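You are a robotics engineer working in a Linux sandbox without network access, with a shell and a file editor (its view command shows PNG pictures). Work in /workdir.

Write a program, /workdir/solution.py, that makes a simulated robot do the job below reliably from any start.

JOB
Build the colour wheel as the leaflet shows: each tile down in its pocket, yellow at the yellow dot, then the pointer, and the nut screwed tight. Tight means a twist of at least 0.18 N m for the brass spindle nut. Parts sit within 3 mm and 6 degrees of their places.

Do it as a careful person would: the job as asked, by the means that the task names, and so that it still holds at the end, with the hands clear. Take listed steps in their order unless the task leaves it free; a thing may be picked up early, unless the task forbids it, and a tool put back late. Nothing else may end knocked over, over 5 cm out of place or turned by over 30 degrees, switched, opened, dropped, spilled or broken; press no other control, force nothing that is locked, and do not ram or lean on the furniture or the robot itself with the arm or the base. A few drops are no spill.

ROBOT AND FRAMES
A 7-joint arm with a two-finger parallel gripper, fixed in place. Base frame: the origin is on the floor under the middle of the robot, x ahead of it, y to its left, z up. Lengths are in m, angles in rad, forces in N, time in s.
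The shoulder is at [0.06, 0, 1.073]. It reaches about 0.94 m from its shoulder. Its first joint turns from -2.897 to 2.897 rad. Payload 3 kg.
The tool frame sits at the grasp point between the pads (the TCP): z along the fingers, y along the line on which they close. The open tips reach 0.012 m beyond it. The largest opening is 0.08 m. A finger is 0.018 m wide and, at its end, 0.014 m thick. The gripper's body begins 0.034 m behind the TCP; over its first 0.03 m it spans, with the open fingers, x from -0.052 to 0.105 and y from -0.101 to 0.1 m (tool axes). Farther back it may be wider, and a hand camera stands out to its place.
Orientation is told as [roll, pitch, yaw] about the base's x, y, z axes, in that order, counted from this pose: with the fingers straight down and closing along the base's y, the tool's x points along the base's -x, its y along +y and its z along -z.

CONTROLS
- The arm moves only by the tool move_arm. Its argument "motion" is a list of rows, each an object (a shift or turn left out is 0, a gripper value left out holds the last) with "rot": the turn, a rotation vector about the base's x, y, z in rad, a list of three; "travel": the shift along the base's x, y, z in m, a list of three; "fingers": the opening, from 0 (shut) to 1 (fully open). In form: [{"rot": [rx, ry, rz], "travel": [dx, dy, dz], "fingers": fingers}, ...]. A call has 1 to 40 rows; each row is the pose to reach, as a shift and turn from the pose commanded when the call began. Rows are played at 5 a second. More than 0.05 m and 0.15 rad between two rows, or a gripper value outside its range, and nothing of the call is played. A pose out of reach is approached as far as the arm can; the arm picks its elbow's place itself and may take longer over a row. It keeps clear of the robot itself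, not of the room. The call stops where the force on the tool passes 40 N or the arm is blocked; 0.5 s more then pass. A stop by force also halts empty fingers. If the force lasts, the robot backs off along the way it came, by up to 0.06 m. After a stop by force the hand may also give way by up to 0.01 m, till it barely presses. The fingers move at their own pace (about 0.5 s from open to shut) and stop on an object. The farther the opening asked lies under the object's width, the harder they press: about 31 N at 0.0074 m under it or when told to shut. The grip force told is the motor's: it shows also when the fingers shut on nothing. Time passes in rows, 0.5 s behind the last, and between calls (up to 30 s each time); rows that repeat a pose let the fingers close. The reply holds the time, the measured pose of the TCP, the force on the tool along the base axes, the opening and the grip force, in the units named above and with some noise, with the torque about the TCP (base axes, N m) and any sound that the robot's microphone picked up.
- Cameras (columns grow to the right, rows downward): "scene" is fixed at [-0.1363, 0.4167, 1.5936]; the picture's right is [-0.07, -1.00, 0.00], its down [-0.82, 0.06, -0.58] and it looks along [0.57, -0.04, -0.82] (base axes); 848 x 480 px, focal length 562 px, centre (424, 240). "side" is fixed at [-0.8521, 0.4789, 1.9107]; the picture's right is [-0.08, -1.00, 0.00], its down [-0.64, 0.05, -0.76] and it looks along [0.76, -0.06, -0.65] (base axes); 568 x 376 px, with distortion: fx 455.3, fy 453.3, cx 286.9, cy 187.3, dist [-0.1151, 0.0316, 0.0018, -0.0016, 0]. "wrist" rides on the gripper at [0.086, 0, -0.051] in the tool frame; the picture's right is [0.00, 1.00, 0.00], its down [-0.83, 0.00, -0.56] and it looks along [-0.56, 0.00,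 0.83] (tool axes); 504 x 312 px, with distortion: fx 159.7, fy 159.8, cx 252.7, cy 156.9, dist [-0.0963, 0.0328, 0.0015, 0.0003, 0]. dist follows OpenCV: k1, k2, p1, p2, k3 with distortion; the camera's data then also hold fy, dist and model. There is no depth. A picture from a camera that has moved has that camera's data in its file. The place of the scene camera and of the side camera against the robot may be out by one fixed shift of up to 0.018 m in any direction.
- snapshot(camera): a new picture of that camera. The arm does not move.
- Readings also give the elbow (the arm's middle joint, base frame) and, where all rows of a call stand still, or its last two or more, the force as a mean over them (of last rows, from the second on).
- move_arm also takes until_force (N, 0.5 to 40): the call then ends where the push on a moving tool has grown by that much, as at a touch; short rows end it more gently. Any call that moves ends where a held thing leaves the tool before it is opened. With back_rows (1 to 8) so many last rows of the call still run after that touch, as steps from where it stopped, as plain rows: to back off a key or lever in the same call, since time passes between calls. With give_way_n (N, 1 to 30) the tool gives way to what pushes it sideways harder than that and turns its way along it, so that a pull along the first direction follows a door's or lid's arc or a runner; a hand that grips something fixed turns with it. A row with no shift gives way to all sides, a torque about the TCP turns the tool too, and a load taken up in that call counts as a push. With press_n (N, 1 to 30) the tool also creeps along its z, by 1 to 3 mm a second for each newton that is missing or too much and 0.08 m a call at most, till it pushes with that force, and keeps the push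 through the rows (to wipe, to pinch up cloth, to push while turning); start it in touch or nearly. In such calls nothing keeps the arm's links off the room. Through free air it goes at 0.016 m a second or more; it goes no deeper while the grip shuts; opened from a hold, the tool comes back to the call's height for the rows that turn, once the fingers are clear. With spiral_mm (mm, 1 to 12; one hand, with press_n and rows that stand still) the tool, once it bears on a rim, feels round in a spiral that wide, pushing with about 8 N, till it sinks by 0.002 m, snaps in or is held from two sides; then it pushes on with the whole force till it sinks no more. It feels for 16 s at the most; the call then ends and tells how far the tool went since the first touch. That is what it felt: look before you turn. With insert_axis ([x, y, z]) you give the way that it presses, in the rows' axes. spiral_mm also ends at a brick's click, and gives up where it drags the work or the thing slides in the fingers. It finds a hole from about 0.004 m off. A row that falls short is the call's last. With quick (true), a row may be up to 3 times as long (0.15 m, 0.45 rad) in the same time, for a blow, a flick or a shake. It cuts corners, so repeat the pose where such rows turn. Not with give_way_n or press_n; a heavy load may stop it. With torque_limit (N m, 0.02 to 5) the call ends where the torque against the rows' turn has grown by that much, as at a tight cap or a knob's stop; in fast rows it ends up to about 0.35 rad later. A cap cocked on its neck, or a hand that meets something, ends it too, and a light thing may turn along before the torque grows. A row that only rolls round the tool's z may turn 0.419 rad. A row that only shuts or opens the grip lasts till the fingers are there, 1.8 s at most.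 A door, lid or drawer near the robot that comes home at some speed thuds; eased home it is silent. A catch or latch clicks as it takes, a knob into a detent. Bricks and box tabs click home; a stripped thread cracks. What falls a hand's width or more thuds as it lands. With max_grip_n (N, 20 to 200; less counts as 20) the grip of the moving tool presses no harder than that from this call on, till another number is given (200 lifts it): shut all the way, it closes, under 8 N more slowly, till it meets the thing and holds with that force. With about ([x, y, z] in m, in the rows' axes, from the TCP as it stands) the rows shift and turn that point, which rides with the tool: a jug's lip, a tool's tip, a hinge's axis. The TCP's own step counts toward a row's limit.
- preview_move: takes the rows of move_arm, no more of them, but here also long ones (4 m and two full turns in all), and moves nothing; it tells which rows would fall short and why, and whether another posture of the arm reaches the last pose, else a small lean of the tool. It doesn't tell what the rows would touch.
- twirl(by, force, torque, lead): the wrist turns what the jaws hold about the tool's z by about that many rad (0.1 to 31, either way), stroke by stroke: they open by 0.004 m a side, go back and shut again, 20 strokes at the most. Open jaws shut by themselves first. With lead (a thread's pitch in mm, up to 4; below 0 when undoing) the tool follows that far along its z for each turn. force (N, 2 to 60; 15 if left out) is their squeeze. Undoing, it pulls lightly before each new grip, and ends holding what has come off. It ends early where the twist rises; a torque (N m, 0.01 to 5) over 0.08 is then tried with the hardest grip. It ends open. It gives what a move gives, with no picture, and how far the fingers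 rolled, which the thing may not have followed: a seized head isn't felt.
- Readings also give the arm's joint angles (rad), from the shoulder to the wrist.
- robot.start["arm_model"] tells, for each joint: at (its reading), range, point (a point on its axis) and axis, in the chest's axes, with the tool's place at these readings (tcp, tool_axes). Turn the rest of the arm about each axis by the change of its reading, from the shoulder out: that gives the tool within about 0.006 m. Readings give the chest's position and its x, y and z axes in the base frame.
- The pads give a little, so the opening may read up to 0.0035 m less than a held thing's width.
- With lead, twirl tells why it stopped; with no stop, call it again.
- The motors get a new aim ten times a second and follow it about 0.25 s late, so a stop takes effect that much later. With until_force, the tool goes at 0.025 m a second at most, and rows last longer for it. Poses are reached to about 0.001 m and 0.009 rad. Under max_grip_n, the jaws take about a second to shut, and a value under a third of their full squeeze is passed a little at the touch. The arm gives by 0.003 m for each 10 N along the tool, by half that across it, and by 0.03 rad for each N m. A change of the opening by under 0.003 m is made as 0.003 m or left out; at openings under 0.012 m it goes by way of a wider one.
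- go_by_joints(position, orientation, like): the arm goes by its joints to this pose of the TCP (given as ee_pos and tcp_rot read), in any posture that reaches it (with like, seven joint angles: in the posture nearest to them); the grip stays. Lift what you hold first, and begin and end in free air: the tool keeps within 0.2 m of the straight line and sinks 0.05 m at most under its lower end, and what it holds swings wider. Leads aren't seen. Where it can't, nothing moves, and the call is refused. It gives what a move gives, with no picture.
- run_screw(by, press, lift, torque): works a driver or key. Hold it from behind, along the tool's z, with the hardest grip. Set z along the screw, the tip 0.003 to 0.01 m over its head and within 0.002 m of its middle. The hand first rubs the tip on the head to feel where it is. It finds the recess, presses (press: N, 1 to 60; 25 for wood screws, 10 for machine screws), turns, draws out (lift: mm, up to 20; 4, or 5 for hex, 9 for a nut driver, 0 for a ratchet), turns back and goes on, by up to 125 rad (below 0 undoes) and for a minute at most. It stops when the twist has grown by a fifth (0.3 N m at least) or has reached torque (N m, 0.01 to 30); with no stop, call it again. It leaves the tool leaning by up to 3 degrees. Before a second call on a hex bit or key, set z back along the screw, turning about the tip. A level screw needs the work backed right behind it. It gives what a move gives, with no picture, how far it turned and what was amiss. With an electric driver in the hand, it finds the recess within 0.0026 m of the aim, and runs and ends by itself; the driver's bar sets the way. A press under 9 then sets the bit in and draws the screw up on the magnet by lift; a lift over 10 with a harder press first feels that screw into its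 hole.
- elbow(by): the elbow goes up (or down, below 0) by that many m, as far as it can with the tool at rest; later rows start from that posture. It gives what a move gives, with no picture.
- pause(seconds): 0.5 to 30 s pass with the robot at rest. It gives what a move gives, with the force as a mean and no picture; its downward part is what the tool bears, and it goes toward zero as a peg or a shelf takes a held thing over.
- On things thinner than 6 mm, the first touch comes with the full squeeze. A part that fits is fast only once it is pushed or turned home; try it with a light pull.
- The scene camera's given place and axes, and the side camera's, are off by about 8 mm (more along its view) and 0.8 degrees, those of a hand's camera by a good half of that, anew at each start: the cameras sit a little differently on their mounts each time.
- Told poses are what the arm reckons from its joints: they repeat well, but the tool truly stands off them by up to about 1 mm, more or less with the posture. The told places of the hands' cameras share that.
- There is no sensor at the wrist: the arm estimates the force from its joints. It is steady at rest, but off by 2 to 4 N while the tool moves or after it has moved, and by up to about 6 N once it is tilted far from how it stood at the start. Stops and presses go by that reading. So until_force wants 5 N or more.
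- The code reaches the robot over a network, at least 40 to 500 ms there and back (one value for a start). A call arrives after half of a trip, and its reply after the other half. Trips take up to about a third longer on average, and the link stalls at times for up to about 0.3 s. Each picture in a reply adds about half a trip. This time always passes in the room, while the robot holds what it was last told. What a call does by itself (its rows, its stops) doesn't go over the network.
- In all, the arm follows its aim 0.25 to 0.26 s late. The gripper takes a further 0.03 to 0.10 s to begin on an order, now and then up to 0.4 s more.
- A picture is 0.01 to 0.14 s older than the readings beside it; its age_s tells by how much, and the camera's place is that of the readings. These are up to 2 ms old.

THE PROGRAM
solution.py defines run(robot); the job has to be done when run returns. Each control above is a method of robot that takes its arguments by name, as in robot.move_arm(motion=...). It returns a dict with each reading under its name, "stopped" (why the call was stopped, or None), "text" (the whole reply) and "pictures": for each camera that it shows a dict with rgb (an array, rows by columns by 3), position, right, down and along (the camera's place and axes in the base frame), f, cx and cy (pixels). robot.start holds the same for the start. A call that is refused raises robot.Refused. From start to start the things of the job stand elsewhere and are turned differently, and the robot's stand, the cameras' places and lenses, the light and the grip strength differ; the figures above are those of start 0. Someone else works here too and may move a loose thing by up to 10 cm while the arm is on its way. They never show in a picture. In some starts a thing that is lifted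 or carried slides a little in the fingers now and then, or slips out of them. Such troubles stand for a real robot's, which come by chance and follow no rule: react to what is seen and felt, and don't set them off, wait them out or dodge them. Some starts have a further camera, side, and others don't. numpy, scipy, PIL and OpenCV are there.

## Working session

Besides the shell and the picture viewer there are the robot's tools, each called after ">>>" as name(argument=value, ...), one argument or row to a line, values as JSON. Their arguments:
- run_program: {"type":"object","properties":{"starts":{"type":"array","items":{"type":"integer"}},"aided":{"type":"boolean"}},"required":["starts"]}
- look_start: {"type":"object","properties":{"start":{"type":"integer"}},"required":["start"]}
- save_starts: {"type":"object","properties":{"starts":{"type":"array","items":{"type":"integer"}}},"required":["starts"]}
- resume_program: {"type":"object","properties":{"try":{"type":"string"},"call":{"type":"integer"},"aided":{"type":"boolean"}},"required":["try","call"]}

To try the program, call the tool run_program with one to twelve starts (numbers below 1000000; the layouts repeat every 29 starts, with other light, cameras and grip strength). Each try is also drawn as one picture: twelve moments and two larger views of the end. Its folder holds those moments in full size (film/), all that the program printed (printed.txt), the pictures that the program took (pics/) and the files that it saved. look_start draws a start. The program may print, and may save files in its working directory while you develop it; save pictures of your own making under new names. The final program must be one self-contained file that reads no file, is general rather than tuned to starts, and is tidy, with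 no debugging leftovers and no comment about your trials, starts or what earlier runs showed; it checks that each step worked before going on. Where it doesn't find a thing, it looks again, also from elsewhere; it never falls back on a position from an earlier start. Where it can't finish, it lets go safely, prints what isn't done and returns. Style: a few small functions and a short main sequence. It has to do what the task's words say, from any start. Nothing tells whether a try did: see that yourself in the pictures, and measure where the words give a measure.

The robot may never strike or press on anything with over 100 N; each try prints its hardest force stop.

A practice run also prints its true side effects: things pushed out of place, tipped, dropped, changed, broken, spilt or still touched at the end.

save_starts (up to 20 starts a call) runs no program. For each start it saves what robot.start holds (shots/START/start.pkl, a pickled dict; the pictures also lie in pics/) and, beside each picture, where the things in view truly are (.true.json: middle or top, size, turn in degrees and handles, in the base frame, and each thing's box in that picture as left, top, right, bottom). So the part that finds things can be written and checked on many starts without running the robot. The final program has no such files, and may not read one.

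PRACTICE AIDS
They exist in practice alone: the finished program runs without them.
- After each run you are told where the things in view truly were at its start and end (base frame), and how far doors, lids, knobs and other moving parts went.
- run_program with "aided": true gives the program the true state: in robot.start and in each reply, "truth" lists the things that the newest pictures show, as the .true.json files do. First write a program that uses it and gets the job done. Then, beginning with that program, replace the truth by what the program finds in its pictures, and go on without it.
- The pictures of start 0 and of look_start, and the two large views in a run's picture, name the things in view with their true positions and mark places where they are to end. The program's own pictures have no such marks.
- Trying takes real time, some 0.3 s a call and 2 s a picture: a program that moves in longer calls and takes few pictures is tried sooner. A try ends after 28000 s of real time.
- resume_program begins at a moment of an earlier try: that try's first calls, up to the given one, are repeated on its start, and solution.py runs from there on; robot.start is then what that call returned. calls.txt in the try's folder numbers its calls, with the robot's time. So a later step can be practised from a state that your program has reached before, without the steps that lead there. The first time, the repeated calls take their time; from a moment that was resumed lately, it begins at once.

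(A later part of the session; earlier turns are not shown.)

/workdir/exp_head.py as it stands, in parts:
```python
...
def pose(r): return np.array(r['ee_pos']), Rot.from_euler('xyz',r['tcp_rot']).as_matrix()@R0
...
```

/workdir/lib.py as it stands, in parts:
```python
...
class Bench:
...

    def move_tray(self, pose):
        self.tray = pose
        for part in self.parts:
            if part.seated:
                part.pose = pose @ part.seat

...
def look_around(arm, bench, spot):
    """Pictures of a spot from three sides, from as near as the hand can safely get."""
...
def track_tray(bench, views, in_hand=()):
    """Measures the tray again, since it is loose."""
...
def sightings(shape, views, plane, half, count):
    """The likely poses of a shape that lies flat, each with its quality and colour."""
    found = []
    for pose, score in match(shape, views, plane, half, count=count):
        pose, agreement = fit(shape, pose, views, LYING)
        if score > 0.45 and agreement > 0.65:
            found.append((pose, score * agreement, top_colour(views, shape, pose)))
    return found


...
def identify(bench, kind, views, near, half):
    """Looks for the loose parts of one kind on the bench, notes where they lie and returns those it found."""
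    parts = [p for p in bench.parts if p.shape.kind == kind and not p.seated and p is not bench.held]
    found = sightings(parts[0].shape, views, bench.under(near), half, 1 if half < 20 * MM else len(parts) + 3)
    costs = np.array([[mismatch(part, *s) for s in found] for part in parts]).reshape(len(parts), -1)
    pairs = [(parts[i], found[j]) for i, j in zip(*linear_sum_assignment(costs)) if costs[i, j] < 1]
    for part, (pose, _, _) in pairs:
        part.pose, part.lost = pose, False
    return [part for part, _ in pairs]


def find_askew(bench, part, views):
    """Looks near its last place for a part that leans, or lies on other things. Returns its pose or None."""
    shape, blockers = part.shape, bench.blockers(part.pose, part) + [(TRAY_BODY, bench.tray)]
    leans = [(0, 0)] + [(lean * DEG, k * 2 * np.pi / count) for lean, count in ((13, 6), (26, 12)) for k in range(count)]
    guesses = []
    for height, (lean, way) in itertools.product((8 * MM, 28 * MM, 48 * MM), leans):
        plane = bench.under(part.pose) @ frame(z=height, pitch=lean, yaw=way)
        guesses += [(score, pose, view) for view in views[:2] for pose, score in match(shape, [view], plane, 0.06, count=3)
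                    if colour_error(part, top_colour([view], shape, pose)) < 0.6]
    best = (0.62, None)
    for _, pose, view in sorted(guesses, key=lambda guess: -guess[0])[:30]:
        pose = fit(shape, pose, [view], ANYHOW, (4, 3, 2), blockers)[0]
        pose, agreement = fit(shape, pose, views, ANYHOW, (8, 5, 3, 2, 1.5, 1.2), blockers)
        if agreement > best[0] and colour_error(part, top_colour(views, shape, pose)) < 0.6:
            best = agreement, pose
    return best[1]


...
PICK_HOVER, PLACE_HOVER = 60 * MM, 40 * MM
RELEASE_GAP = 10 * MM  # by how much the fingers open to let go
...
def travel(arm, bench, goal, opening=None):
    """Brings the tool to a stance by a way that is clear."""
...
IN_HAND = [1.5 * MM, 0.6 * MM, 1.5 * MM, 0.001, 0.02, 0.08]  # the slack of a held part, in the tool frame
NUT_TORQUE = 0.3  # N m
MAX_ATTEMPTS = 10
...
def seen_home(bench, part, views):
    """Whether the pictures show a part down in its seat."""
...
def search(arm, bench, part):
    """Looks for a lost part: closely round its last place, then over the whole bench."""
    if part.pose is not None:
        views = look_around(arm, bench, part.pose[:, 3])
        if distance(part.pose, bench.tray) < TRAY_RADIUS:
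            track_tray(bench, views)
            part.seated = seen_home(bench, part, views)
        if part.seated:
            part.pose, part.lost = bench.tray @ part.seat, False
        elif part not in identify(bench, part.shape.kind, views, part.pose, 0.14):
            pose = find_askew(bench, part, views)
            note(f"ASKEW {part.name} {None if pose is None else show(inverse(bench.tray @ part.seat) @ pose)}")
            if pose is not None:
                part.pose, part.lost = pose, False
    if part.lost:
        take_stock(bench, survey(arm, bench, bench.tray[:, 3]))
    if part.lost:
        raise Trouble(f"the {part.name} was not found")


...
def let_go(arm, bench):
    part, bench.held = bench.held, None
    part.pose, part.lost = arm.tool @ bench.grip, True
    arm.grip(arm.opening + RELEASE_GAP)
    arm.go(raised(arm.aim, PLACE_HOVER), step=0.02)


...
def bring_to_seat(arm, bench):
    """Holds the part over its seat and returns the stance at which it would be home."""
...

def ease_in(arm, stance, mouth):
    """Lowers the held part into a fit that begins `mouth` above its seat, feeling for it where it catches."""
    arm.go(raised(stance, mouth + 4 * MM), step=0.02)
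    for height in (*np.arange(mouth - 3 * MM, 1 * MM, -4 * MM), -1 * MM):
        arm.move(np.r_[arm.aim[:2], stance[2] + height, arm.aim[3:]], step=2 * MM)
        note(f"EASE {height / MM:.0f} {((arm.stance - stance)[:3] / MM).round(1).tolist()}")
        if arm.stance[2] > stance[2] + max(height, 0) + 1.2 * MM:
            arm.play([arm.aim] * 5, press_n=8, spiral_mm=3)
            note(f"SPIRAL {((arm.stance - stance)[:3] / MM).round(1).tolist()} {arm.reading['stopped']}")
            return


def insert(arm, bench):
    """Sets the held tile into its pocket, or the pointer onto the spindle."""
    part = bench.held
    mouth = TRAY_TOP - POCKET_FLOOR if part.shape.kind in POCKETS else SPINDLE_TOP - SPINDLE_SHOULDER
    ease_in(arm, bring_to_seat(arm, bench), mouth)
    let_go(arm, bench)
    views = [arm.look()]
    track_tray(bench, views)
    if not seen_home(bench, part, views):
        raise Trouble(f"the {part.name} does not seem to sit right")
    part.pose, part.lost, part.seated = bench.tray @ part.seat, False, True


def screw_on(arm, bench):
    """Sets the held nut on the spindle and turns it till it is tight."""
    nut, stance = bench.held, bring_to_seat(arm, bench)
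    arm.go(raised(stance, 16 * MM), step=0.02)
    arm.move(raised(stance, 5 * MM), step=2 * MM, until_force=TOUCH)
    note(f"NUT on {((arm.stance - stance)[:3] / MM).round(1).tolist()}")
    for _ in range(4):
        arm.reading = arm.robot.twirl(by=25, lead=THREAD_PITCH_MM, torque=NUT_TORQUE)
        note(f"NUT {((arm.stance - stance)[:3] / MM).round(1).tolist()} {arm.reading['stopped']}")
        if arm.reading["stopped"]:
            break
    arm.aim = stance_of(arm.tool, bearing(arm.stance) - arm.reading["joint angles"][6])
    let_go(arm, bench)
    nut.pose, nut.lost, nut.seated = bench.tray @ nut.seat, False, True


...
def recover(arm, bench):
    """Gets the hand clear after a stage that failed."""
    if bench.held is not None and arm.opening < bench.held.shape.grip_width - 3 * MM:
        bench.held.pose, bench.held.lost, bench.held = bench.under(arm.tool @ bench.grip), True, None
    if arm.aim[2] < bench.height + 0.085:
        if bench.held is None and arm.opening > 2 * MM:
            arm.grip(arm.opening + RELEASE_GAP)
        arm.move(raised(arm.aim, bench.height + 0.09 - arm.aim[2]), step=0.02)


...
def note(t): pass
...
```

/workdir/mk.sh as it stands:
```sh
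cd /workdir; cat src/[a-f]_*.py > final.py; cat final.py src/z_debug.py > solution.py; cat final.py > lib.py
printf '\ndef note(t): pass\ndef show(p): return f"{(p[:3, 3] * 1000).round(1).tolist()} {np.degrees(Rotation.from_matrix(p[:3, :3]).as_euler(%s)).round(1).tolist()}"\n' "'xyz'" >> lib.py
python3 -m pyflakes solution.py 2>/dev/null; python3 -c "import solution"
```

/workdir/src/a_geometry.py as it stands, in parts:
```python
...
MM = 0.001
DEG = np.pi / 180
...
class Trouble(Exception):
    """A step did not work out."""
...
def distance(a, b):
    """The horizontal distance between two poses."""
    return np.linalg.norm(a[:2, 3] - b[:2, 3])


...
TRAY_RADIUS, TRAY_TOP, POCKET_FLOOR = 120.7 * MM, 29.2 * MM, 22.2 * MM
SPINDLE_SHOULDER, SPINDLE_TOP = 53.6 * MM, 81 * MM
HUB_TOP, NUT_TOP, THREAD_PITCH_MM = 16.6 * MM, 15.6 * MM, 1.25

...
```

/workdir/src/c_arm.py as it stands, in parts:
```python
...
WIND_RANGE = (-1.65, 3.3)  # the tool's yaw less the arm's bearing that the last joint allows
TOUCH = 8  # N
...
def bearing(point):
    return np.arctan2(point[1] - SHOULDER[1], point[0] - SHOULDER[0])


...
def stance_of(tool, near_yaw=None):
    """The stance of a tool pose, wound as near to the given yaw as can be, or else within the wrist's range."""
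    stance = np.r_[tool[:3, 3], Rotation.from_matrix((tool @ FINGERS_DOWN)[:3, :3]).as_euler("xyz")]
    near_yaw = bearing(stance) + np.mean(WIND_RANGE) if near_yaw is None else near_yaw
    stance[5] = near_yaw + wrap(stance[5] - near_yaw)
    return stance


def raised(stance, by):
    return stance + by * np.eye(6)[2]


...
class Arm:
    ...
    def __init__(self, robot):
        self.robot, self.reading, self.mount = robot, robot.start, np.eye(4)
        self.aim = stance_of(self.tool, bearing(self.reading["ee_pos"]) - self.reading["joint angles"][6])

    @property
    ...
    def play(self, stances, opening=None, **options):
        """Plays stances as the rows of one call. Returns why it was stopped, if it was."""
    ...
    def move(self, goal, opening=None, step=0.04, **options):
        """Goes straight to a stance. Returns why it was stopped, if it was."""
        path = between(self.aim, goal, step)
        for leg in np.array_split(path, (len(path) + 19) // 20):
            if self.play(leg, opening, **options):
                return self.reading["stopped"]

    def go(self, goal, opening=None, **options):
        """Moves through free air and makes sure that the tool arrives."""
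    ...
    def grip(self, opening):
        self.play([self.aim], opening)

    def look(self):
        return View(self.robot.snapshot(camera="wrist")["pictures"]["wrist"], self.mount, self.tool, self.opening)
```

```bash
cd /workdir; cat > sm.sh <<'E'
# usage: sm.sh run : one line per pick
grep -E "^(EXPLORED|TROUBLE|END|SPIRAL|HOME|GRIP|PICKED|ASKEW|NUT|SPOT|DRAG)" runs/$1/log.txt | sed -E 's/ tile//; s/stopped in row [0-9]+: //; s/; the commanded pose.*//; s/, / /g; s/^(GRIP|HOME\?|ASKEW) [a-z]+ (kite|triangle|ring)/\1/; s/it sank and bears again or is held from two sides/ok/; s/np.float64//g' | cut -c1-110 | awk '/^PICKED|^EXPL/{printf "\n"} {printf "%s | ", $0}' | cut -c1-${2:-420}
E
sh sm.sh 012_start22; sh sm.sh 012_start17
```

```text
EXPLORED tray [403.0 332.2 740.6] [0.0 0.0 44.9] mount [-0.3 0.4 -8.8] [-0.7 0.1 -0.2] missing [] 38.0s | 
PICKED blue kite [0.0 0.0] 0 w=0.0137 | GRIP 0.75 0.76 [-0.4 0.2 0.0] [0.0 0.2 -0.2] | HOME? 0.82 [-0.1 -0.0 -0.5] [0.6 0.6 -0.7] | 
PICKED yellow kite [0.0 0.0] 0 w=0.0127 | GRIP 0.76 0.78 [0.5 0.3 -0.1] [-0.0 -0.1 -0.8] | HOME? 0.94 [0.2 0.2 -0.3] [1.1 0.5 -1.0] | 
PICKED red kite [160.0 0.0] 0 w=0.0124 | GRIP 0.69 0.71 [-0.6 0.3 0.1] [-0.0 0.3 -0.6] | HOME? 0.81 [0.5 0.5 -0.5] [-1.6 0.5 -0.1] | 
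PICKED green triangle [350.0 0.0] 0 w=0.0129 | GRIP 0.68 0.68 [-1.0 0.4 -0.5] [-0.0 0.6 0.5] | HOME? 0.88 [0.4 0.2 -1.0] [-0.1 1.7 -0.2] | 
PICKED violet triangle [180.0 0.0] 0 w=0.0124 | GRIP 0.69 0.68 [-1.0 -0.1 -0.7] [0.0 0.8 0.2] | HOME? 0.89 [-0.4 0.1 -0.8] [-0.1 -2.3 -0.1] | 
PICKED orange triangle [10.0 0.0] 0 w=0.0129 | GRIP 0.94 0.95 [0.7 -0.2 -0.2] [0.0 -1.4 -1.2] | HOME? 0.97 [0.3 0.2 -0.8] [-0.1 0.1 -0.3] | 
PICKED orange ring [30.0 0.0] 0 w=0.0129 | GRIP 0.27 0.28 [-1.0 -0.2 -0.2] [0.0 0.2 4.7] | TROUBLE the orange ring has shifted in the fingers | SPOT [562.9 252.6 740.6] [0.0 0.0 -24.3] 1.3s | 
PICKED yellow ring [20.0 0.0] 0 w=0.0127 | GRIP 0.65 0.65 [-0.6 0.5 0.0] [-0.0 1.7 -0.9] | HOME? 0.83 [0.6 -0.1 -0.4] [-0.7 0.4 -0.6] | 
PICKED green ring [330.0 0.0] 0 w=0.0129 | TROUBLE the arm did not get there (the held thing left the tool | 
PICKED green ring [330.0 0.0] 0 w=0.0129 | GRIP 0.69 0.69 [0.3 -0.2 -0.1] [0.0 0.1 0.3] | HOME? 0.79 [0.2 -0.4 -0.2] [0.6 1.4 0.1] | 
PICKED orange ring [40.0 0.0] 0 w=0.0129 | GRIP 0.78 0.75 [-0.2 0.5 -0.1] [-0.0 0.1 0.4] | HOME? 0.88 [0.4 -0.3 -0.2] [-0.4 0.8 0.2] | 
PICKED violet ring [180.0 0.0] 0 w=0.0127 | GRIP 0.65 0.65 [0.2 0.1 -0.3] [-0.0 0.1 -0.9] | HOME? 0.75 [0.2 -0.2 0.2] [-0.4 -1.5 -0.5] | 
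PICKED blue ring [200.0 0.0] 0 w=0.0126 | GRIP 0.92 0.95 [0.9 0.2 0.1] [0.0 -1.3 -0.4] | HOME? 0.83 [-0.5 -0.3 -0.5] [0.1 -0.1 -0.8] | 
PICKED red ring [210.0 0.0] -0.025 w=0.013 | GRIP 0.79 0.77 [-0.1 -0.0 -0.8] [0.0 -0.8 1.2] | HOME? 0.91 [-0.2 0.3 0.1] [0.1 -1.1 0.9] | 
PICKED indigo ring [180.0 0.0] 0 w=0.0112 | GRIP 0.78 0.80 [0.5 -0.0 -0.6] [0.0 -0.6 -1.3] | HOME? 0.74 [0.1 -0.2 -0.1] [-0.5 -0.1 -0.5] | 
PICKED magenta ring [180.0 0.0] 0 w=0.0112 | GRIP 0.62 0.62 [-0.7 0.1 -0.4] [-0.0 0.2 -0.5] | SPIRAL [0.0 0.2 -0.2] ok | HOME? 0.76 [0.4 -0.5 0.4] [-1.2 -0.8 -0.4] | 
PICKED vermilion ring [0.0 0.0] 0 w=0.0114 | GRIP 0.88 0.85 [1.0 0.3 -0.3] [-0.0 -0.4 0.5] | HOME? 0.94 [0.4 -0.6 -0.8] [-0.2 -0.3 -0.2] | 
PICKED lime ring [0.0 0.0] 0 w=0.0112 | GRIP 0.74 0.77 [-0.7 -0.5 -0.4] [0.0 -0.4 -0.3] | HOME? 0.92 [-0.2 0.1 0.2] [0.0 0.5 0.1] | 
PICKED amber ring [90.0 0.0] 0 w=0.0112 | SPOT [342.7 512.4 740.6] [0.0 0.0 -25.9] 0.2s | 
PICKED amber ring [0.0 0.0] -0.025 w=0.0114 | GRIP 0.99 0.99 [0.6 -0.3 0.1] [0.0 -1.1 0.5] | SPIRAL [-1.0 -3.2 1.4] ok | HOME? 0.92 [0.3 -0.4 -0.1] [-0.4 -0.1 -0.3] | 
PICKED teal ring [0.0 0.0] 0 w=0.0114 | GRIP 0.74 0.73 [0.7 -1.0 -0.8] [0.0 -0.1 -0.0] | HOME? 0.96 [-0.0 -0.2 -0.4] [0.4 0.8 0.5] | TROUBLE the pointer is no longer where it was | TROUBLE the pointer is no longer where it was | 
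PICKED pointer [60.0 0.0] 0 w=0.0204 | GRIP pointer 0.66 0.66 [-0.4 0.2 -0.2] [0.0 -0.1 0.5] | HOME? pointer 0.72 [0.7 -0.1 0.0] [-0.5 -0.5 0.4] | 
PICKED nut [60.0 0.0] 0 w=0.0293 | GRIP nut 0.95 0.92 [-0.6 -0.0 -0.7] [0.0 0.2 -0.7] | NUT on [0.4 0.5 10.8] | NUT [0.0 -0.4 7.4] None | NUT [-0.3 -0.8 3.6] None | NUT [-0.9 -1.3 2.2] the twist at the wrist rose to the torque asked for | HOME? 0.91 [-0.2 0.0 0.0] [0.0 1.0 -0.3] | HOME? 0.66 [0.0 -0.5 -0.0] [1.1 1.0 1.8] | HOME? 0.89 [-0.4 0.5 0.0] [-0.4 1.1 -1.4] | HOME? 0.85 [-0.1 0.4 -0.5] [-0.2 0.9 -0.4] | HOME? 

EXPLORED tray [508.9 368.4 740.2] [0.0 0.0 45.1] mount [3.8 -1.6 -0.9] [0.2 0.2 -0.1] missing [] 38.0s | 
PICKED blue kite [0.0 0.0] 0 w=0.0126 | GRIP 0.85 0.86 [-0.0 -0.5 -0.9] [0.0 -0.3 -0.4] | HOME? 0.93 [-0.3 -0.1 -0.2] [0.1 0.4 -0.1] | 
PICKED yellow kite [0.0 0.0] 0 w=0.0126 | GRIP 0.83 0.83 [0.6 0.3 -0.6] [-0.0 -0.2 -0.1] | SPIRAL [-1.0 -2.6 -0.4] ok | HOME? 0.84 [0.1 -0.0 0.4] [-0.2 1.4 0.3] | 
PICKED red kite [180.0 0.0] 0 w=0.0128 | GRIP 0.95 0.95 [-0.6 0.4 -0.8] [-0.0 0.3 -0.3] | HOME? 0.82 [-0.4 0.1 -0.3] [0.1 -1.3 0.1] | 
PICKED violet triangle [160.0 0.0] 0 w=0.0128 | GRIP 0.66 0.67 [0.5 -0.2 -0.7] [0.0 1.3 -0.7] | SPIRAL [-0.0 -0.0 0.2] ok | HOME? 0.89 [-0.5 -0.4 -0.6] [-0.5 -1.4 0.4] | 
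PICKED green triangle [350.0 0.0] 0 w=0.0131 | GRIP 0.93 0.92 [-0.3 -0.1 -1.0] [0.0 -0.4 0.2] | SPIRAL [0.0 -2.9 2.3] ok | HOME? 0.90 [0.4 -0.3 -0.7] [0.0 1.6 0.0] | 
PICKED orange triangle [10.0 0.0] 0 w=0.0131 | GRIP 0.78 0.78 [0.8 0.4 -0.4] [-0.0 -0.1 0.1] | HOME? 0.90 [0.4 0.1 -0.5] [0.3 0.3 0.2] | 
PICKED orange ring [180.0 0.0] 0 w=0.0128 | GRIP 0.62 0.88 [0.6 -0.1 1.9] [0.0 -0.4 -7.6] | HOME? 0.87 [0.2 0.5 0.3] [-0.1 -0.3 0.6] | 
PICKED yellow ring [20.0 0.0] 0 w=0.0128 | GRIP 0.68 0.68 [-0.4 0.3 -0.5] [-0.0 1.8 -0.3] | SPIRAL [-0.0 0.7 0.1] ok | HOME? 0.74 [0.4 -0.6 2.7] [-0.6 -3.3 -0.4] | TROUBLE the yellow ring does not seem to sit right | HOME? 0.94 [0.5 0.3 -0.0] [-0.5 0.4 -0.0] | 
PICKED green ring [330.0 0.0] 0 w=0.0131 | GRIP 0.82 0.82 [-0.2 0.3 -0.6] [-0.0 -0.1 0.6] | HOME? 0.86 [0.0 -0.5 -0.0] [-0.4 0.7 -0.6] | 
PICKED violet ring [180.0 0.0] 0 w=0.0129 | TROUBLE the arm did not get there (the held thing left the tool | 
PICKED violet ring [190.0 0.0] 0 w=0.0129 | GRIP 0.62 0.56 [-0.8 -0.0 -0.4] [0.0 0.2 -0.3] | SPIRAL [0.7 -2.1 -0.2] ok | HOME? 0.85 [-0.3 0.3 -0.1] [-0.3 -1.2 -0.1] | 
PICKED blue ring [330.0 0.0] 0 w=0.0131 | GRIP 0.84 0.57 [-0.4 -0.2 -0.1] [-0.0 -0.5 0.3] | HOME? 0.91 [0.1 0.1 -0.2] [0.1 0.6 -0.2] | 
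PICKED red ring [200.0 0.0] 0 w=0.0129 | GRIP 0.89 0.89 [0.1 -0.1 -1.1] [0.0 -0.4 0.3] | SPIRAL [-0.1 -1.7 0.4] ok | HOME? 0.89 [0.2 0.4 0.2] [-0.1 -1.0 0.2] | 
PICKED indigo ring [180.0 0.0] 0 w=0.0114 | GRIP 0.74 0.87 [0.9 0.0 1.5] [0.0 -0.8 -0.2] | SPIRAL [-0.4 0.3 -0.1] ok | HOME? 0.78 [0.3 -0.5 0.3] [-0.1 -0.5 -0.3] | 
PICKED magenta ring [180.0 0.0] 0 w=0.0112 | GRIP 0.79 0.55 [2.1 0.2 -0.2] [-0.0 1.5 0.1] | SPIRAL [-0.0 1.2 2.4] ok | HOME? 0.69 [0.3 0.1 0.2] [-0.2 -1.6 1.9] | 
PICKED vermilion ring [0.0 0.0] 0 w=0.0114 | GRIP 0.88 0.89 [1.0 0.3 0.0] [0.0 -0.3 0.2] | HOME? 0.92 [0.5 0.2 -0.3] [-0.3 0.0 -0.1] | 
PICKED teal ring [0.0 0.0] 0 w=0.0114 | GRIP 0.85 0.86 [-0.3 -1.0 -0.4] [0.0 -0.6 -0.1] | HOME? 0.92 [0.1 0.5 -0.7] [0.2 -0.1 0.2] | TROUBLE the lime ring has moved | 
PICKED amber ring [0.0 0.0] 0 w=0.0114 | GRIP 0.78 0.78 [0.6 0.3 -0.3] [0.0 -0.2 0.3] | HOME? 0.90 [0.1 0.1 0.0] [0.1 -0.0 0.1] | 
PICKED lime ring [0.0 0.0] 0 w=0.0114 | GRIP 0.80 0.80 [0.9 0.5 -0.1] [-0.0 0.2 1.0] | HOME? 0.99 [0.3 0.3 -0.1] [0.5 0.5 1.5] | 
PICKED pointer [30.0 0.0] 0.025 w=0.0213 | GRIP pointer 0.84 0.83 [-0.4 -0.1 -0.8] [0.0 -0.2 0.9] | HOME? pointer 0.86 [0.3 -0.5 0.3] [0.3 0.4 1.3] | 
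PICKED nut [30.0 0.0] 0 w=0.0287 | GRIP nut 0.88 0.88 [1.1 -0.2 -0.3] [0.0 -0.4 0.3] | NUT on [-0.2 -0.1 7.2] | NUT [-0.1 -1.6 3.5] None | NUT [-0.5 -1.5 1.0] None | NUT [-1.0 -2.0 1.8] None | NUT [-0.8 -1.8 2.1] the twist at the wrist rose to the torque asked for | HOME? 0.87 [-0.0 -0.3 -0.7] [-0.2 0.6 -0.8] | HOME? 0.83 [-0.3 -0.3 -0.2] [0.0 0.4 -1.8] | HOME? 0.73 [-0.3 -0.6 -0.4] [0.9 1.1 -2.6] | HOME? 0.76 [0.1 -
```

View /workdir/runs/012_start22/film.png

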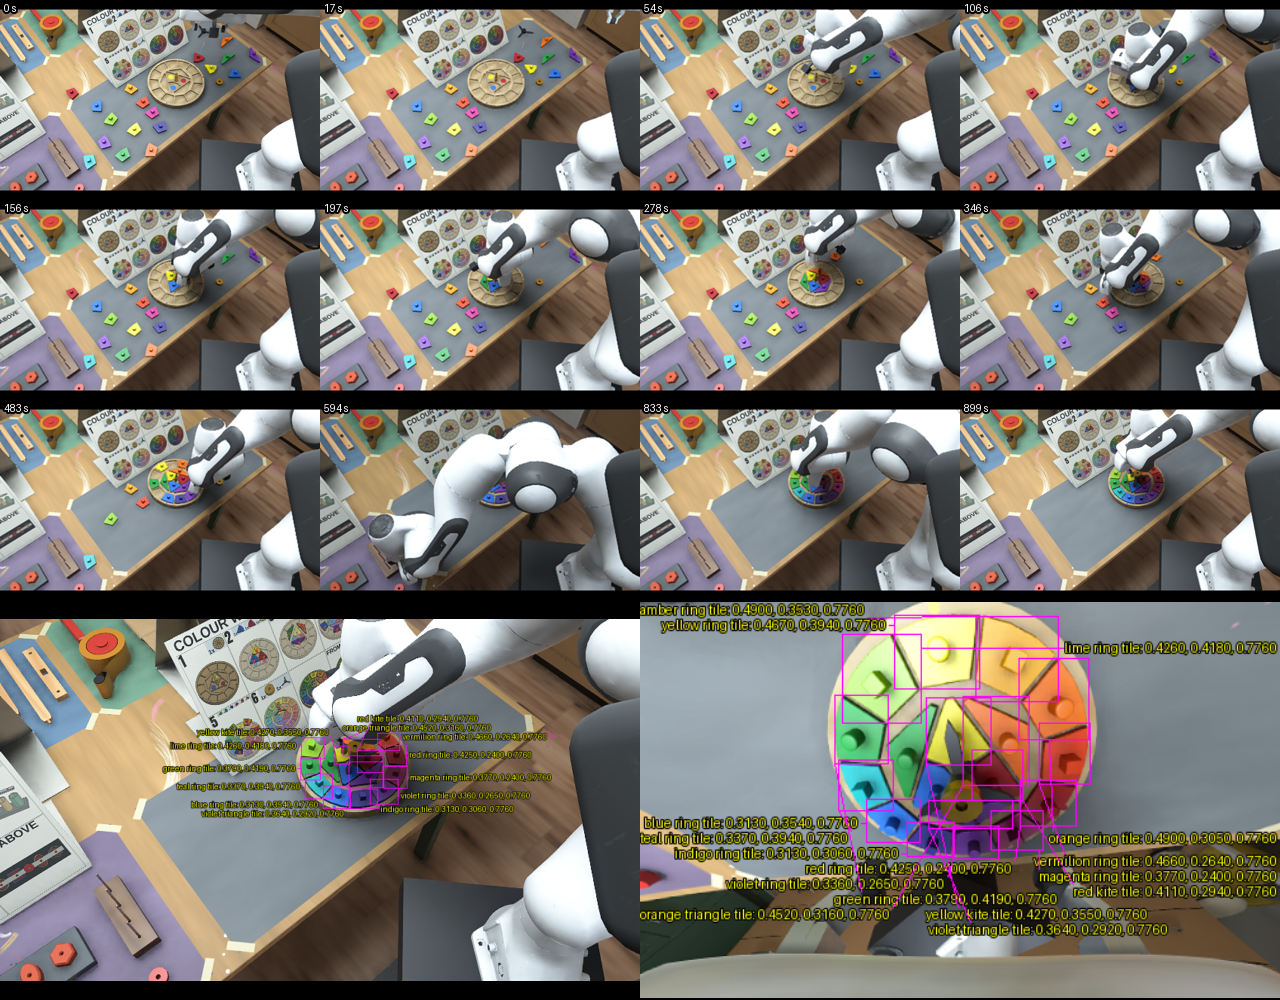

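```bash
cd /workdir; for r in 012_start22 012_start17; do grep -E "^(EASE|SPIRAL|PICKED)" runs/$r/log.txt | sed -E 's/ tile.*//; s/stopped.*//; s/, / /g; s/PICKED //; s/EASE //' | awk '/^[a-z]/{printf "\n"} {printf "%s|", $0}'; done | cut -c1-200; echo; grep twirl runs/012_start17/log.txt | sed -e 's/ q=\[[^]]*\]//' | cut -c1-330; grep -E "HOME\? (nut|pointer)" runs/012_*/log.txt; grep -B6 "TROUBLE the pointer" runs/012_start22/log.txt | cut -c1-120 | grep -v move_arm
```

```text
blue kite|4 [0.3 -0.5 4.0]|-1 [0.6 -0.6 -0.4]|
yellow kite|4 [-0.1 0.5 4.6]|-1 [-0.1 0.3 -0.1]|
red kite|4 [-0.2 -0.4 3.7]|-1 [0.1 -0.5 -0.2]|
green triangle|4 [-0.4 -0.6 4.4]|-1 [-0.5 -0.3 -0.0]|
violet triangle|4 [0.4 -0.2 4.2]|-1 [0.5 -0.1 0.2]|
orange triangle|4 [0.0 -0.8 4.6]|-1 [-0.1 -0.1 0.0]|
orange ring|
yellow ring|4 [0.0 0.0 4.8]|-1 [-0.1 -0.2 -0.0]|
green ring|
green ring|4 [0.2 0.4 4.2]|-1 [0.4 0.5 -0.6]|
orange ring|4 [0.4 0.1 4.8]|-1 [0.2 0.3 -0.4]|
violet ring|4 [0.1 0.3 3.9]|-1 [0.2 0.4 -0.4]|
blue ring|4 [0.2 0.4 4.4]|-1 [0.3 0.4 -0.3]|
red ring|4 [-0.2 -0.0 3.8]|-1 [0.3 0.1 0.1]|
indigo ring|4 [0.2 0.1 3.5]|-1 [0.4 -0.2 0.1]|
magenta ring|4 [0.2 -0.2 5.7]|SPIRAL [0.0 0.2 -0.2] |
vermilion ring|4 [0.3 0.4 4.8]|-1 [0.5 0.3 -0.5]|
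lime ring|4 [0.1 0.5 4.2]|-1 [0.0 0.2 -0.7]|
amber ring|
amber ring|4 [0.5 0.1 3.9]|-1 [0.1 0.2 1.4]|SPIRAL [-1.0 -3.2 1.4] |
teal ring|4 [0.6 0.3 3.6]|-1 [0.7 0.1 -0.1]|
pointer [60.0 0.0] 0 w=0.0204|24 [0.9 0.3 24.6]|20 [0.6 0.4 20.6]|16 [0.6 0.2 16.8]|12 [0.7 0.2 13.0]|8 [0.7 0.2 8.2]|4 [0.7 0.3 4.6]|-1 [0.8 0.2 0.8]|
nut [60.0 0.0] 0 w=0.0293|
blue kite|4 [-0.0 0.0 4.2]|-1 [-0.1 0.2 -0.0]|
yellow kite|4 [-0.3 0.1 5.6]|SPIRAL [-1.0 -2.6 -0.4] |
red kite|4 [-0.1 0.6 4.3]|-1 [-0.2 0.5 0.0]|
violet triangle|4 [0.4 0.1 6.0]|SPIRAL [-0.0 -0.0 0.2] |
green triangle|4 [0.2 0.5 6.2]|SPIRAL [0.0 -2.9 2.3] |
orange triangle|4 [0.1 0.3 4.0]|-1 [-0.1 0.1 -0.0]|
orange ring|4 [-0.1 -0.2 3.7]|-1 [0.4 0.2 0.2]|
yellow ring|4 [0.5 0.5 5.6]|SPIRAL [-0.0 0.7 0.1] |
green ring|4 [0.3 0.2 3.8]|-1 [-0.0 0.4 0.1]|
violet ring|
violet ring|4 [0.2 0.4 5.6]|SPIRAL [0.7 -2.1 -0.2] |
blue ring|4 [-0.5 0.6 4.1]|-1 [-0.6 0.6 -0.4]|
red ring|4 [-0.0 0.3 6.3]|SPIRAL [-0.1 -1.7 0.4] |
indigo ring|4 [0.3 -0.2 6.4]|SPIRAL [-0.4 0.3 -0.1] |
magenta ring|4 [-0.1 0.4 9.4]|SPIRAL [-0.0 1.2 2.4] |
vermilion ring|4 [0.2 -0.1 3.9]|-1 [0.6 -0.3 -0.6]|
teal ring|4 [-0.0 -0.1 4.5]|-1 [-0.1 0.3 -0.2]|
amber ring|4 [0.2 -0.2 4.4]|-1 [0.3 0.0 -0.0]|
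lime ring|4 [0.1 0.0 4.3]|-1 [0.4 0.1 -0.3]|
pointer [30.0 0.0] 0.025 w=0.0213|24 [0.5 -0.5 24.9]|20 [0.5 -0.0 20.2]|16 [0.5 -0.2 16.5]|12 [0.7 -0.0 12.2]|8 [0.5 -0.4 8.7]|4 [0.4 -0.1 4.6]|-1 [0.6 0.1 0.9]|
nut [30.0 0.0] 0 w=0.0287|

#412 twirl 0 {'by': 25, 'lead': 1.25, 'torque': 0.3} t=682.0 p=[0.5076, 0.3645, 0.8307] r=[-0.014, -0.002, -1.658] F=[0.2, 0.1, 0.6] w=0.0445  {'fingers rolled': 18.675, 'strokes': 7}
#413 twirl 0 {'by': 25, 'lead': 1.25, 'torque': 0.3} t=741.6 p=[0.5072, 0.3646, 0.8282] r=[-0.002, 0.003, -1.672] F=[0.3, 0.2, -0.4] w=0.0425  {'fingers rolled': 15.708, 'strokes': 6}
#414 twirl 0 {'by': 25, 'lead': 1.25, 'torque': 0.3} t=817.7 p=[0.5067, 0.3641, 0.829] r=[0.0, -0.002, 1.658] F=[-0.1, -0.8, -1.1] w=0.0432  {'fingers rolled': 8.36, 'strokes': 9}
#415 twirl 0 {'by': 25, 'lead': 1.25, 'torque': 0.3} t=831.9 p=[0.5069, 0.3643, 0.8293] r=[-0.002, -0.005, 1.832] F=[0.0, -0.7, 0.0] w=0.0449 STOP the twist at the wrist rose to the torque asked for {'fingers rolled': 0.82, 'strokes': 2}
runs/012_start17/log.txt:HOME? pointer 0.86 [0.3, -0.5, 0.3] [0.3, 0.4, 1.3]
runs/012_start17/log.txt:HOME? pointer 0.70 [0.3, -0.4, -0.2] [0.0, -0.6, -0.6]
runs/012_start17/log.txt:HOME? nut 0.84 [-0.1, 0.1, -0.5] [0.2, -0.1, 0.7]
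runs/012_start22/log.txt:HOME? pointer 0.72 [0.7, -0.1, 0.0] [-0.5, -0.5, 0.4]
runs/012_start22/log.txt:HOME? pointer 0.71 [0.4, -0.1, 0.3] [0.2, 0.3, 1.4]
runs/012_start22/log.txt:HOME? nut 0.93 [0.0, -0.0, -0.1] [-0.1, 0.2, -0.6]
  seen pointer 0.0s 
  fit pointer ag=0.92 d=[-0.5, 2.8, 0.0] [0.0, 0.0, -1.8]
  fit pointer ag=0.28 d=[1.0, -1.9, 0.0] [0.0, 0.0, -0.7]
  fit pointer ag=0.39 d=[-0.4, 2.1, 0.0] [0.0, 0.0, -1.9]
  fit pointer ag=0.29 d=[-0.2, 0.3, 0.0] [0.0, 0.0, -2.6]
  seen pointer 0.2s 
TROUBLE the pointer is no longer where it was
--
  seen pointer 0.1s 
  fit pointer ag=0.90 d=[-0.6, 2.6, 0.0] [0.0, 0.0, -1.9]
  fit pointer ag=0.28 d=[-1.5, 0.1, 0.0] [0.0, 0.0, -1.0]
  fit pointer ag=0.40 d=[-0.6, 2.3, 0.0] [0.0, 0.0, -1.6]
  fit pointer ag=0.19 d=[1.1, 0.7, 0.0] [0.0, 0.0, 1.1]
  seen pointer 0.2s 
TROUBLE the pointer is no longer where it was
```

```bash
cd /workdir; grep END runs/012*/log.txt; cat > exp3.py <<'E'

def run(robot):
    def rep(r): print(r["text"].replace("\n", " | ")[:900], "\n")
    rep(robot.twirl(by=-31, lead=-1.25))
    rep(robot.twirl(by=-31, lead=-1.25))
    rep(robot.twirl(by=-31, lead=-1.25))
    robot.snapshot(camera="wrist")
    rep(robot.move_arm(motion=[{"travel": [0, 0, 0.02]}]))
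    robot.snapshot(camera="wrist")
E
cp exp3.py solution.py; tail -22 runs/012_start17/calls.txt | cut -c1-150 | head -12
```

```text
runs/012_start17/log.txt:END real 489s cpu 78s
runs/012_start22/log.txt:END real 486s cpu 88s
405 613.9 s move_arm
406 615.0 s move_arm
407 616.6 s move_arm
408 616.7 s snapshot
409 617.6 s move_arm
410 618.6 s move_arm
411 620.4 s move_arm
412 682.0 s twirl
413 741.6 s twirl
414 817.7 s twirl
415 831.9 s twirl
416 832.9 s move_arm
```

>>> resume_program(
  try="012_start17",
  call=415,
)

```text
start 17: the program ran to its end; ended at 1033 s after 6 calls; force stops 0; side effects: wheel nut is still touched; picture: runs/013_start17/film.png
truly, at the start (base frame, m): yellow ring tile middle [0.275, 0.527, 0.754], turned -32.0 degrees; amber ring tile middle [0.436, 0.559, 0.754], turned -45.0 degrees; orange ring tile middle [0.196, 0.49, 0.754], turned 123.0 degrees; vermilion ring tile middle [0.398, 0.5, 0.754], turned -45.0 degrees; red ring tile middle [0.416, 0.695, 0.754], turned 39.0 degrees; magenta ring tile middle [0.351, 0.451, 0.754], turned -50.0 degrees; violet ring tile middle [0.29, 0.656, 0.754], turned -17.0 degrees; indigo ring tile middle [0.297, 0.408, 0.754], turned -66.0 degrees; blue ring tile middle [0.398, 0.622, 0.754], turned -46.0 degrees; teal ring tile middle [0.228, 0.614, 0.754], turned 160.0 degrees; green ring tile middle [0.098, 0.611, 0.754], turned 164.0 degrees; lime ring tile middle [0.345, 0.569, 0.754], turned -38.0 degrees; yellow kite tile middle [0.616, 0.193, 0.754], turned -15.0 degrees; orange triangle tile middle [0.753, 0.146, 0.754], turned -31.0 degrees; red kite tile middle [0.698, 0.275, 0.754], turned 150.0 degrees; violet triangle tile middle [0.655, 0.036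, 0.754], turned -58.0 degrees
truly, at the end (base frame, m): yellow ring tile middle [0.572, 0.428, 0.776], turned -46.0 degrees; amber ring tile middle [0.595, 0.386, 0.776], turned -76.0 degrees; orange ring tile middle [0.594, 0.339, 0.776], turned -106.0 degrees; vermilion ring tile middle [0.57, 0.298, 0.776], turned -136.0 degrees; red ring tile middle [0.528, 0.275, 0.776], turned -166.0 degrees; magenta ring tile middle [0.481, 0.276, 0.776], turned 164.0 degrees; violet ring tile middle [0.44, 0.3, 0.776], turned 134.0 degrees; indigo ring tile middle [0.417, 0.342, 0.776], turned 104.0 degrees; blue ring tile middle [0.418, 0.389, 0.776], turned 74.0 degrees; teal ring tile middle [0.442, 0.43, 0.776], turned 44.0 degrees; green ring tile middle [0.484, 0.453, 0.776], turned 14.0 degrees; lime ring tile middle [0.531, 0.452, 0.776], turned -16.0 degrees; yellow kite tile middle [0.531, 0.389, 0.776], turned -46.0 degrees; orange triangle tile middle [0.557, 0.35, 0.776], turned -106.0 degrees; red kite tile middle [0.514, 0.329, 0.776], turned -166.0 degrees; violet triangle tile middle [0.468, 0.328, 0.776], turned 134.0 degrees
time: 903.3 | ee_pos: [0.5064, 0.3644, 0.8324] | tcp_rot: [0.0, -0.005, -1.646] | force: [-0.2, -1.4, 0.3] | mean force: [-0.14, -1.15, 0.41] | torque: [0.14, 0.06, 0.09] | width: 0.0435 | finger_force: 0.2 | joint angles: [-0.175, 0.7, 0.869, 2.065, -0.803, 0.759, -3.431] | elbow: [0.3109, 0.0198, 1.2799] | chest position: [0.0, 0.0, 1.073] | chest axes: [[1.0, 0.0, 0.0], [0.0, 1.0, 0.0], [0.0, 0.0, 1.0]] | fingers rolled: -15.376 | strokes: 7 

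time: 974.8 | ee_pos: [0.506, 0.3645, 0.8351] | tcp_rot: [0.012, -0.012, -1.641] | force: [0.5, 0.9, -0.9] | mean force: [0.44, 0.9, -0.8] | torque: [-0.1, -0.1, 0.04] | width: 0.0425 | finger_force: 0.1 | joint angles: [-0.197, 0.71, 0.899, 2.066, -0.846, 0.778, -3.403] | elbow: [0.3129, 0.0149, 1.2789] | chest position: [0.0, 0.0, 1.073] | chest axes: [[1.0, 0.0, 0.0], [0.0, 1.0, 0.0], [0.0, 0.0, 1.0]] | fingers rolled: -15.708 | strokes: 6 

time: 1032.0 | ee_pos: [0.505, 0.3641, 0.8431] | tcp_rot: [0.014, -0.012, -1.641] | force: [0.0, 2.1, -0.1] | torque: [-0.19, -0.01, -0.04] | width: 0.0275 | finger_force: 19.0 | joint angles: [-0.213, 0.696, 0.92, 2.073, -0.834, 0.789, -3.41] | elbow: [0.309, 0.013, 1.2831] | chest position: [0.0, 0.0, 1.073] | chest axes: [[1.0, 0.0, 0.0], [0.0, 1.0, 0.0], [0.0, 0.0, 1.0]] | fingers rolled: -12.566 | strokes: 5 | stopped: it has come off its thread and is still held 

time: 1032.9 | ee_pos: [0.5051, 0.3641, 0.8636] | tcp_rot: [0.014, -0.012, -1.639] | force: [0.3, 0.0, -0.8] | torque: [-0.09, 0.05, 0.01] | width: 0.0274 | finger_force: 29.7 | joint angles: [-0.246, 0.66, 0.963, 2.08, -0.794, 0.815, -3.435] | elbow: [0.301, 0.01, 1.294] | joints allow a turn about the tool's z of: [6.283, -0.349] | chest position: [0.0, 0.0, 1.073] | chest axes: [[1.0, 0.0, 0.0], [0.0, 1.0, 0.0], [0.0, 0.0, 1.0]]
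```

```bash
cd /workdir; cat > exp3.py <<'E'
import numpy as np
def run(robot):
    def rep(r): print(r["tcp_rot"][2], r["torque"], r["width"], r["stopped"], r.get("fingers rolled"), r.get("strokes"), [l for l in r["text"].split("\n") if "sound" in l or "hear" in l])
    rep(robot.move_arm(motion=[{"fingers": 0.0}]))
    for k in range(8): rep(robot.move_arm(motion=[{"rot": [0, 0, -0.012]}]))
    print("back")
    for k in range(8): rep(robot.move_arm(motion=[{"rot": [0, 0, 0.012]}]))
    rep(robot.move_arm(motion=[{"fingers": 0.55}]))
    for t in (0.45, 0.7):
        rep(robot.twirl(by=1.0, lead=1.25, torque=t))
E
cp exp3.py solution.py
```

```text
(no output)
```

>>> resume_program(
  try="012_start17",
  call=415,
)

```text
start 17: the program ran to its end; ended at 860 s after 20 calls; force stops 0; side effects: none; picture: runs/014_start17/film.png
truly, at the start (base frame, m): yellow ring tile middle [0.275, 0.527, 0.754], turned -32.0 degrees; amber ring tile middle [0.436, 0.559, 0.754], turned -45.0 degrees; orange ring tile middle [0.196, 0.49, 0.754], turned 123.0 degrees; vermilion ring tile middle [0.398, 0.5, 0.754], turned -45.0 degrees; red ring tile middle [0.416, 0.695, 0.754], turned 39.0 degrees; magenta ring tile middle [0.351, 0.451, 0.754], turned -50.0 degrees; violet ring tile middle [0.29, 0.656, 0.754], turned -17.0 degrees; indigo ring tile middle [0.297, 0.408, 0.754], turned -66.0 degrees; blue ring tile middle [0.398, 0.622, 0.754], turned -46.0 degrees; teal ring tile middle [0.228, 0.614, 0.754], turned 160.0 degrees; green ring tile middle [0.098, 0.611, 0.754], turned 164.0 degrees; lime ring tile middle [0.345, 0.569, 0.754], turned -38.0 degrees; yellow kite tile middle [0.616, 0.193, 0.754], turned -15.0 degrees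; orange triangle tile middle [0.753, 0.146, 0.754], turned -31.0 degrees; red kite tile middle [0.698, 0.275, 0.754], turned 150.0 degrees; violet triangle tile middle [0.655, 0.036, 0.754], turned -58.0 degrees
truly, at the end (base frame, m): yellow ring tile middle [0.573, 0.427, 0.776], turned -46.0 degrees; amber ring tile middle [0.596, 0.386, 0.776], turned -76.0 degrees; orange ring tile middle [0.595, 0.338, 0.776], turned -106.0 degrees; vermilion ring tile middle [0.571, 0.298, 0.776], turned -136.0 degrees; red ring tile middle [0.529, 0.275, 0.776], turned -166.0 degrees; magenta ring tile middle [0.481, 0.276, 0.776], turned 164.0 degrees; violet ring tile middle [0.441, 0.3, 0.776], turned 134.0 degrees; indigo ring tile middle [0.418, 0.342, 0.776], turned 104.0 degrees; blue ring tile middle [0.419, 0.389, 0.776], turned 73.0 degrees; teal ring tile middle [0.444, 0.43, 0.776], turned 44.0 degrees; green ring tile middle [0.485, 0.453, 0.776], turned 14.0 degrees; lime ring tile middle [0.533, 0.452, 0.776], turned -16.0 degrees; yellow kite tile middle [0.533, 0.389, 0.776], turned -46.0 degrees; orange triangle tile middle [0.558, 0.349, 0.776], turned -106.0 degrees; red kite tile middle [0.515, 0.329, 0.776], turned -166.0 degrees; violet triangle tile middle [0.469, 0.328, 0.776], turned 134.0 degrees
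1.836 [0.14, -0.02, 0.07] 0.0275 None None None []
1.833 [0.13, 0.12, 0.44] 0.0275 None None None []
1.82 [0.03, 0.05, 0.48] 0.0275 None None None []
1.811 [0.05, 0.11, 0.52] 0.0277 None None None []
1.798 [-0.01, -0.17, 0.44] 0.0277 None None None []
1.786 [-0.01, 0.13, 0.47] 0.0279 None None None []
1.771 [0.05, -0.14, 0.6] 0.0279 None None None []
1.763 [0.05, 0.13, 0.55] 0.0279 None None None []
1.749 [0.19, 0.22, 0.33] 0.0281 None None None []
back
1.749 [0.15, 0.09, -0.02] 0.0281 None None None []
1.759 [0.11, -0.02, 0.06] 0.0279 None None None []
1.773 [0.12, 0.05, 0.18] 0.0279 None None None []
1.787 [0.22, 0.08, 0.16] 0.0277 None None None []
1.793 [0.23, -0.03, 0.1] 0.0275 None None None []
1.808 [0.2, 0.07, 0.11] 0.0274 None None None []
1.818 [0.22, -0.24, 0.09] 0.0274 None None None []
1.825 [0.27, -0.11, -0.15] 0.0274 None None None []
1.827 [0.28, 0.04, -0.08] 0.0444 None None None []
0.827 [-0.02, -0.22, 0.13] 0.043 None 0.995 1 []
-0.171 [0.0, -0.05, 0.0] 0.0456 None 0.995 1 []
```

```bash
cd /workdir; cat > ed.py <<'E'
A,B,C,D,P,F,Z=['/workdir/src/'+n+'.py' for n in ('a_geometry','b_vision','c_arm','d_bench','e_plan','f_work','z_debug')]
def sub(f,a,b):
    s=open(f).read(); assert a in s,(f,a); open(f,'w').write(s.replace(a,b,1))
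def redef(f,name,text):
    """replace a top-level def"""
    import re
    s=open(f).read(); m=re.search(r'^def '+name+r'\(.*?(?=^\n\n\S|\Z)',s,re.S|re.M); assert m,name
    open(f,'w').write(s[:m.start()]+text.strip('\n')+'\n'+s[m.end():])
E
python3 - <<'E'
from ed import *
sub(D,'score > 0.45 and','score > 0.25 and')
sub(D,'else len(parts) + 3','else len(parts) + 5')
sub(D,'(8 * MM, 28 * MM, 48 * MM)','np.arange(8, 70, 20) * MM')
sub(C,'''    def look(self):''','''    def twirl(self, by, **options):
        """Turns the nut, clockwise above 0. Returns why it was stopped, if it was."""
        self.reading = self.robot.twirl(by=by, lead=float(np.copysign(THREAD_PITCH_MM, by)), **options)
        self.aim = self.wound_stance()
        return self.reading["stopped"]

    def look(self):''')
sub(C,'''        self.aim = stance_of(self.tool, bearing(self.reading["ee_pos"]) - self.reading["joint angles"][6])
''','''        self.aim = self.wound_stance()

    def wound_stance(self):
        """The measured stance, with the wrist's winding read from the last joint."""
        return stance_of(self.tool, bearing(self.reading["ee_pos"]) - self.reading["joint angles"][6])
''')
redef(F,'ease_in','''
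def ease_in(arm, stance, mouth):
    """Lowers the held part into a fit that begins `mouth` above the stance, feeling for it where it catches."""
    arm.go(raised(stance, mouth + 4 * MM), step=0.02)
    stages = [(height, 1.2 * MM) for height in np.arange(mouth - 3 * MM, 1 * MM, -4 * MM)] + [(-1 * MM, 3.5 * MM)]
    for height, allowed in stages:
        arm.move(raised(stance, height), step=2 * MM)
        note(f"EASE {height / MM:.0f} {((arm.stance - stance)[:3] / MM).round(1).tolist()}")
        if arm.stance[2] - arm.aim[2] > allowed:
            arm.play([arm.aim] * 5, press_n=8, spiral_mm=3)
            note(f"SPIRAL {((arm.stance - stance)[:3] / MM).round(1).tolist()} {arm.reading['stopped']}")
            return
''')
redef(F,'screw_on','''
def twist(arm):
    """Takes hold of the nut, tries to turn it on and returns the torque with which it resists."""
    loose = arm.opening
    back = 60 * DEG if arm.aim[5] - bearing(arm.aim) < np.mean(WIND_RANGE) else 0
    arm.move(np.r_[arm.aim[:3], 0, 0, arm.aim[5] + back])
    arm.grip(0)
    before = arm.reading["torque"][2]
    stopped = arm.play(arm.aim - np.outer(np.arange(1, 21), 0.01 * np.eye(6)[5]), torque_limit=NUT_TORQUE)
    torque = NUT_TORQUE if stopped else arm.reading["torque"][2] - before
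    note(f"NUT twist {before} {arm.reading['torque'][2]} {stopped}")
    arm.grip(loose)
    return torque


def unscrew(arm, bench, nut, stance):
    """Takes a nut that has not gone home off the spindle again."""
    travel(arm, bench, raised(stance, PLACE_HOVER), nut.shape.grip_width + 16 * MM)
    arm.move(stance, until_force=TOUCH)
    if any(arm.twirl(-25) for _ in range(4)) and abs(arm.opening - nut.shape.grip_width) < 3 * MM:
        bench.held, bench.grip_is_sure, nut.lost = nut, False, False


def screw_on(arm, bench):
    """Sets the held nut on the spindle and turns it till it is tight."""
    nut, stance = bench.held, bring_to_seat(arm, bench)
    ease_in(arm, raised(stance, THREAD_LENGTH), SPINDLE_TOP - nut.seat[2, 3] - THREAD_LENGTH)
    for _ in range(6):
        arm.twirl(25, torque=NUT_TORQUE)
        note(f"NUT {((arm.stance - stance)[:3] / MM).round(1).tolist()} {arm.reading['fingers rolled']} {arm.reading['strokes']} {arm.reading['stopped']}")
        if tight := twist(arm) > TIGHT:
            break
    stance = arm.aim
    let_go(arm, bench)
    views = look_around(arm, bench, bench.tray[:, 3])
    track_tray(bench, views)
    if not (tight and seen_home(bench, nut, views)):
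        unscrew(arm, bench, nut, stance)
        raise Trouble("the nut has not gone home")
    bench.seat(nut)
''')
sub(F,'NUT_TORQUE = 0.3  # N m','NUT_TORQUE, TIGHT = 0.33, 0.25  # N m: the twist that is aimed at, and the least reading that counts as tight')
sub(A,'HUB_TOP, NUT_TOP, THREAD_PITCH_MM = 16.6 * MM, 15.6 * MM, 1.25','HUB_TOP, NUT_TOP, THREAD_LENGTH, THREAD_PITCH_MM = 16.6 * MM, 15.6 * MM, 7.3 * MM, 1.25')
sub(D,'''    def move_tray(self''','''    def seat(self, part):
        part.pose, part.lost, part.seated = self.tray @ part.seat, False, True

    def move_tray(self''')
sub(F,'    part.pose, part.lost, part.seated = bench.tray @ part.seat, False, True\n','    bench.seat(part)\n')
sub(F,'''        if distance(part.pose, bench.tray) < TRAY_RADIUS:
            track_tray(bench, views)
            part.seated = seen_home(bench, part, views)
        if part.seated:
            part.pose, part.lost = bench.tray @ part.seat, False
        elif part not in''','''        if distance(part.pose, bench.tray) < TRAY_RADIUS:
            track_tray(bench, views)
            if part.shape.kind != "nut" and seen_home(bench, part, views):
                return bench.seat(part)
        if part not in''')
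sub(F,'''    if arm.aim[2] < bench.height + 0.085:
        if bench.held is None and arm.opening > 2 * MM:
            arm.grip(arm.opening + RELEASE_GAP)
        arm.move(raised(arm.aim, bench.height + 0.09 - arm.aim[2]), step=0.02)''','''    if arm.aim[2] < bench.height + 0.12:
        if bench.held is None and arm.reading["finger_force"] > 5:
            arm.grip(arm.opening + RELEASE_GAP)
        arm.move(raised(arm.aim, bench.height + 0.125 - arm.aim[2]), step=0.02)''')
E
sh mk.sh
```

```text
(no output)
```

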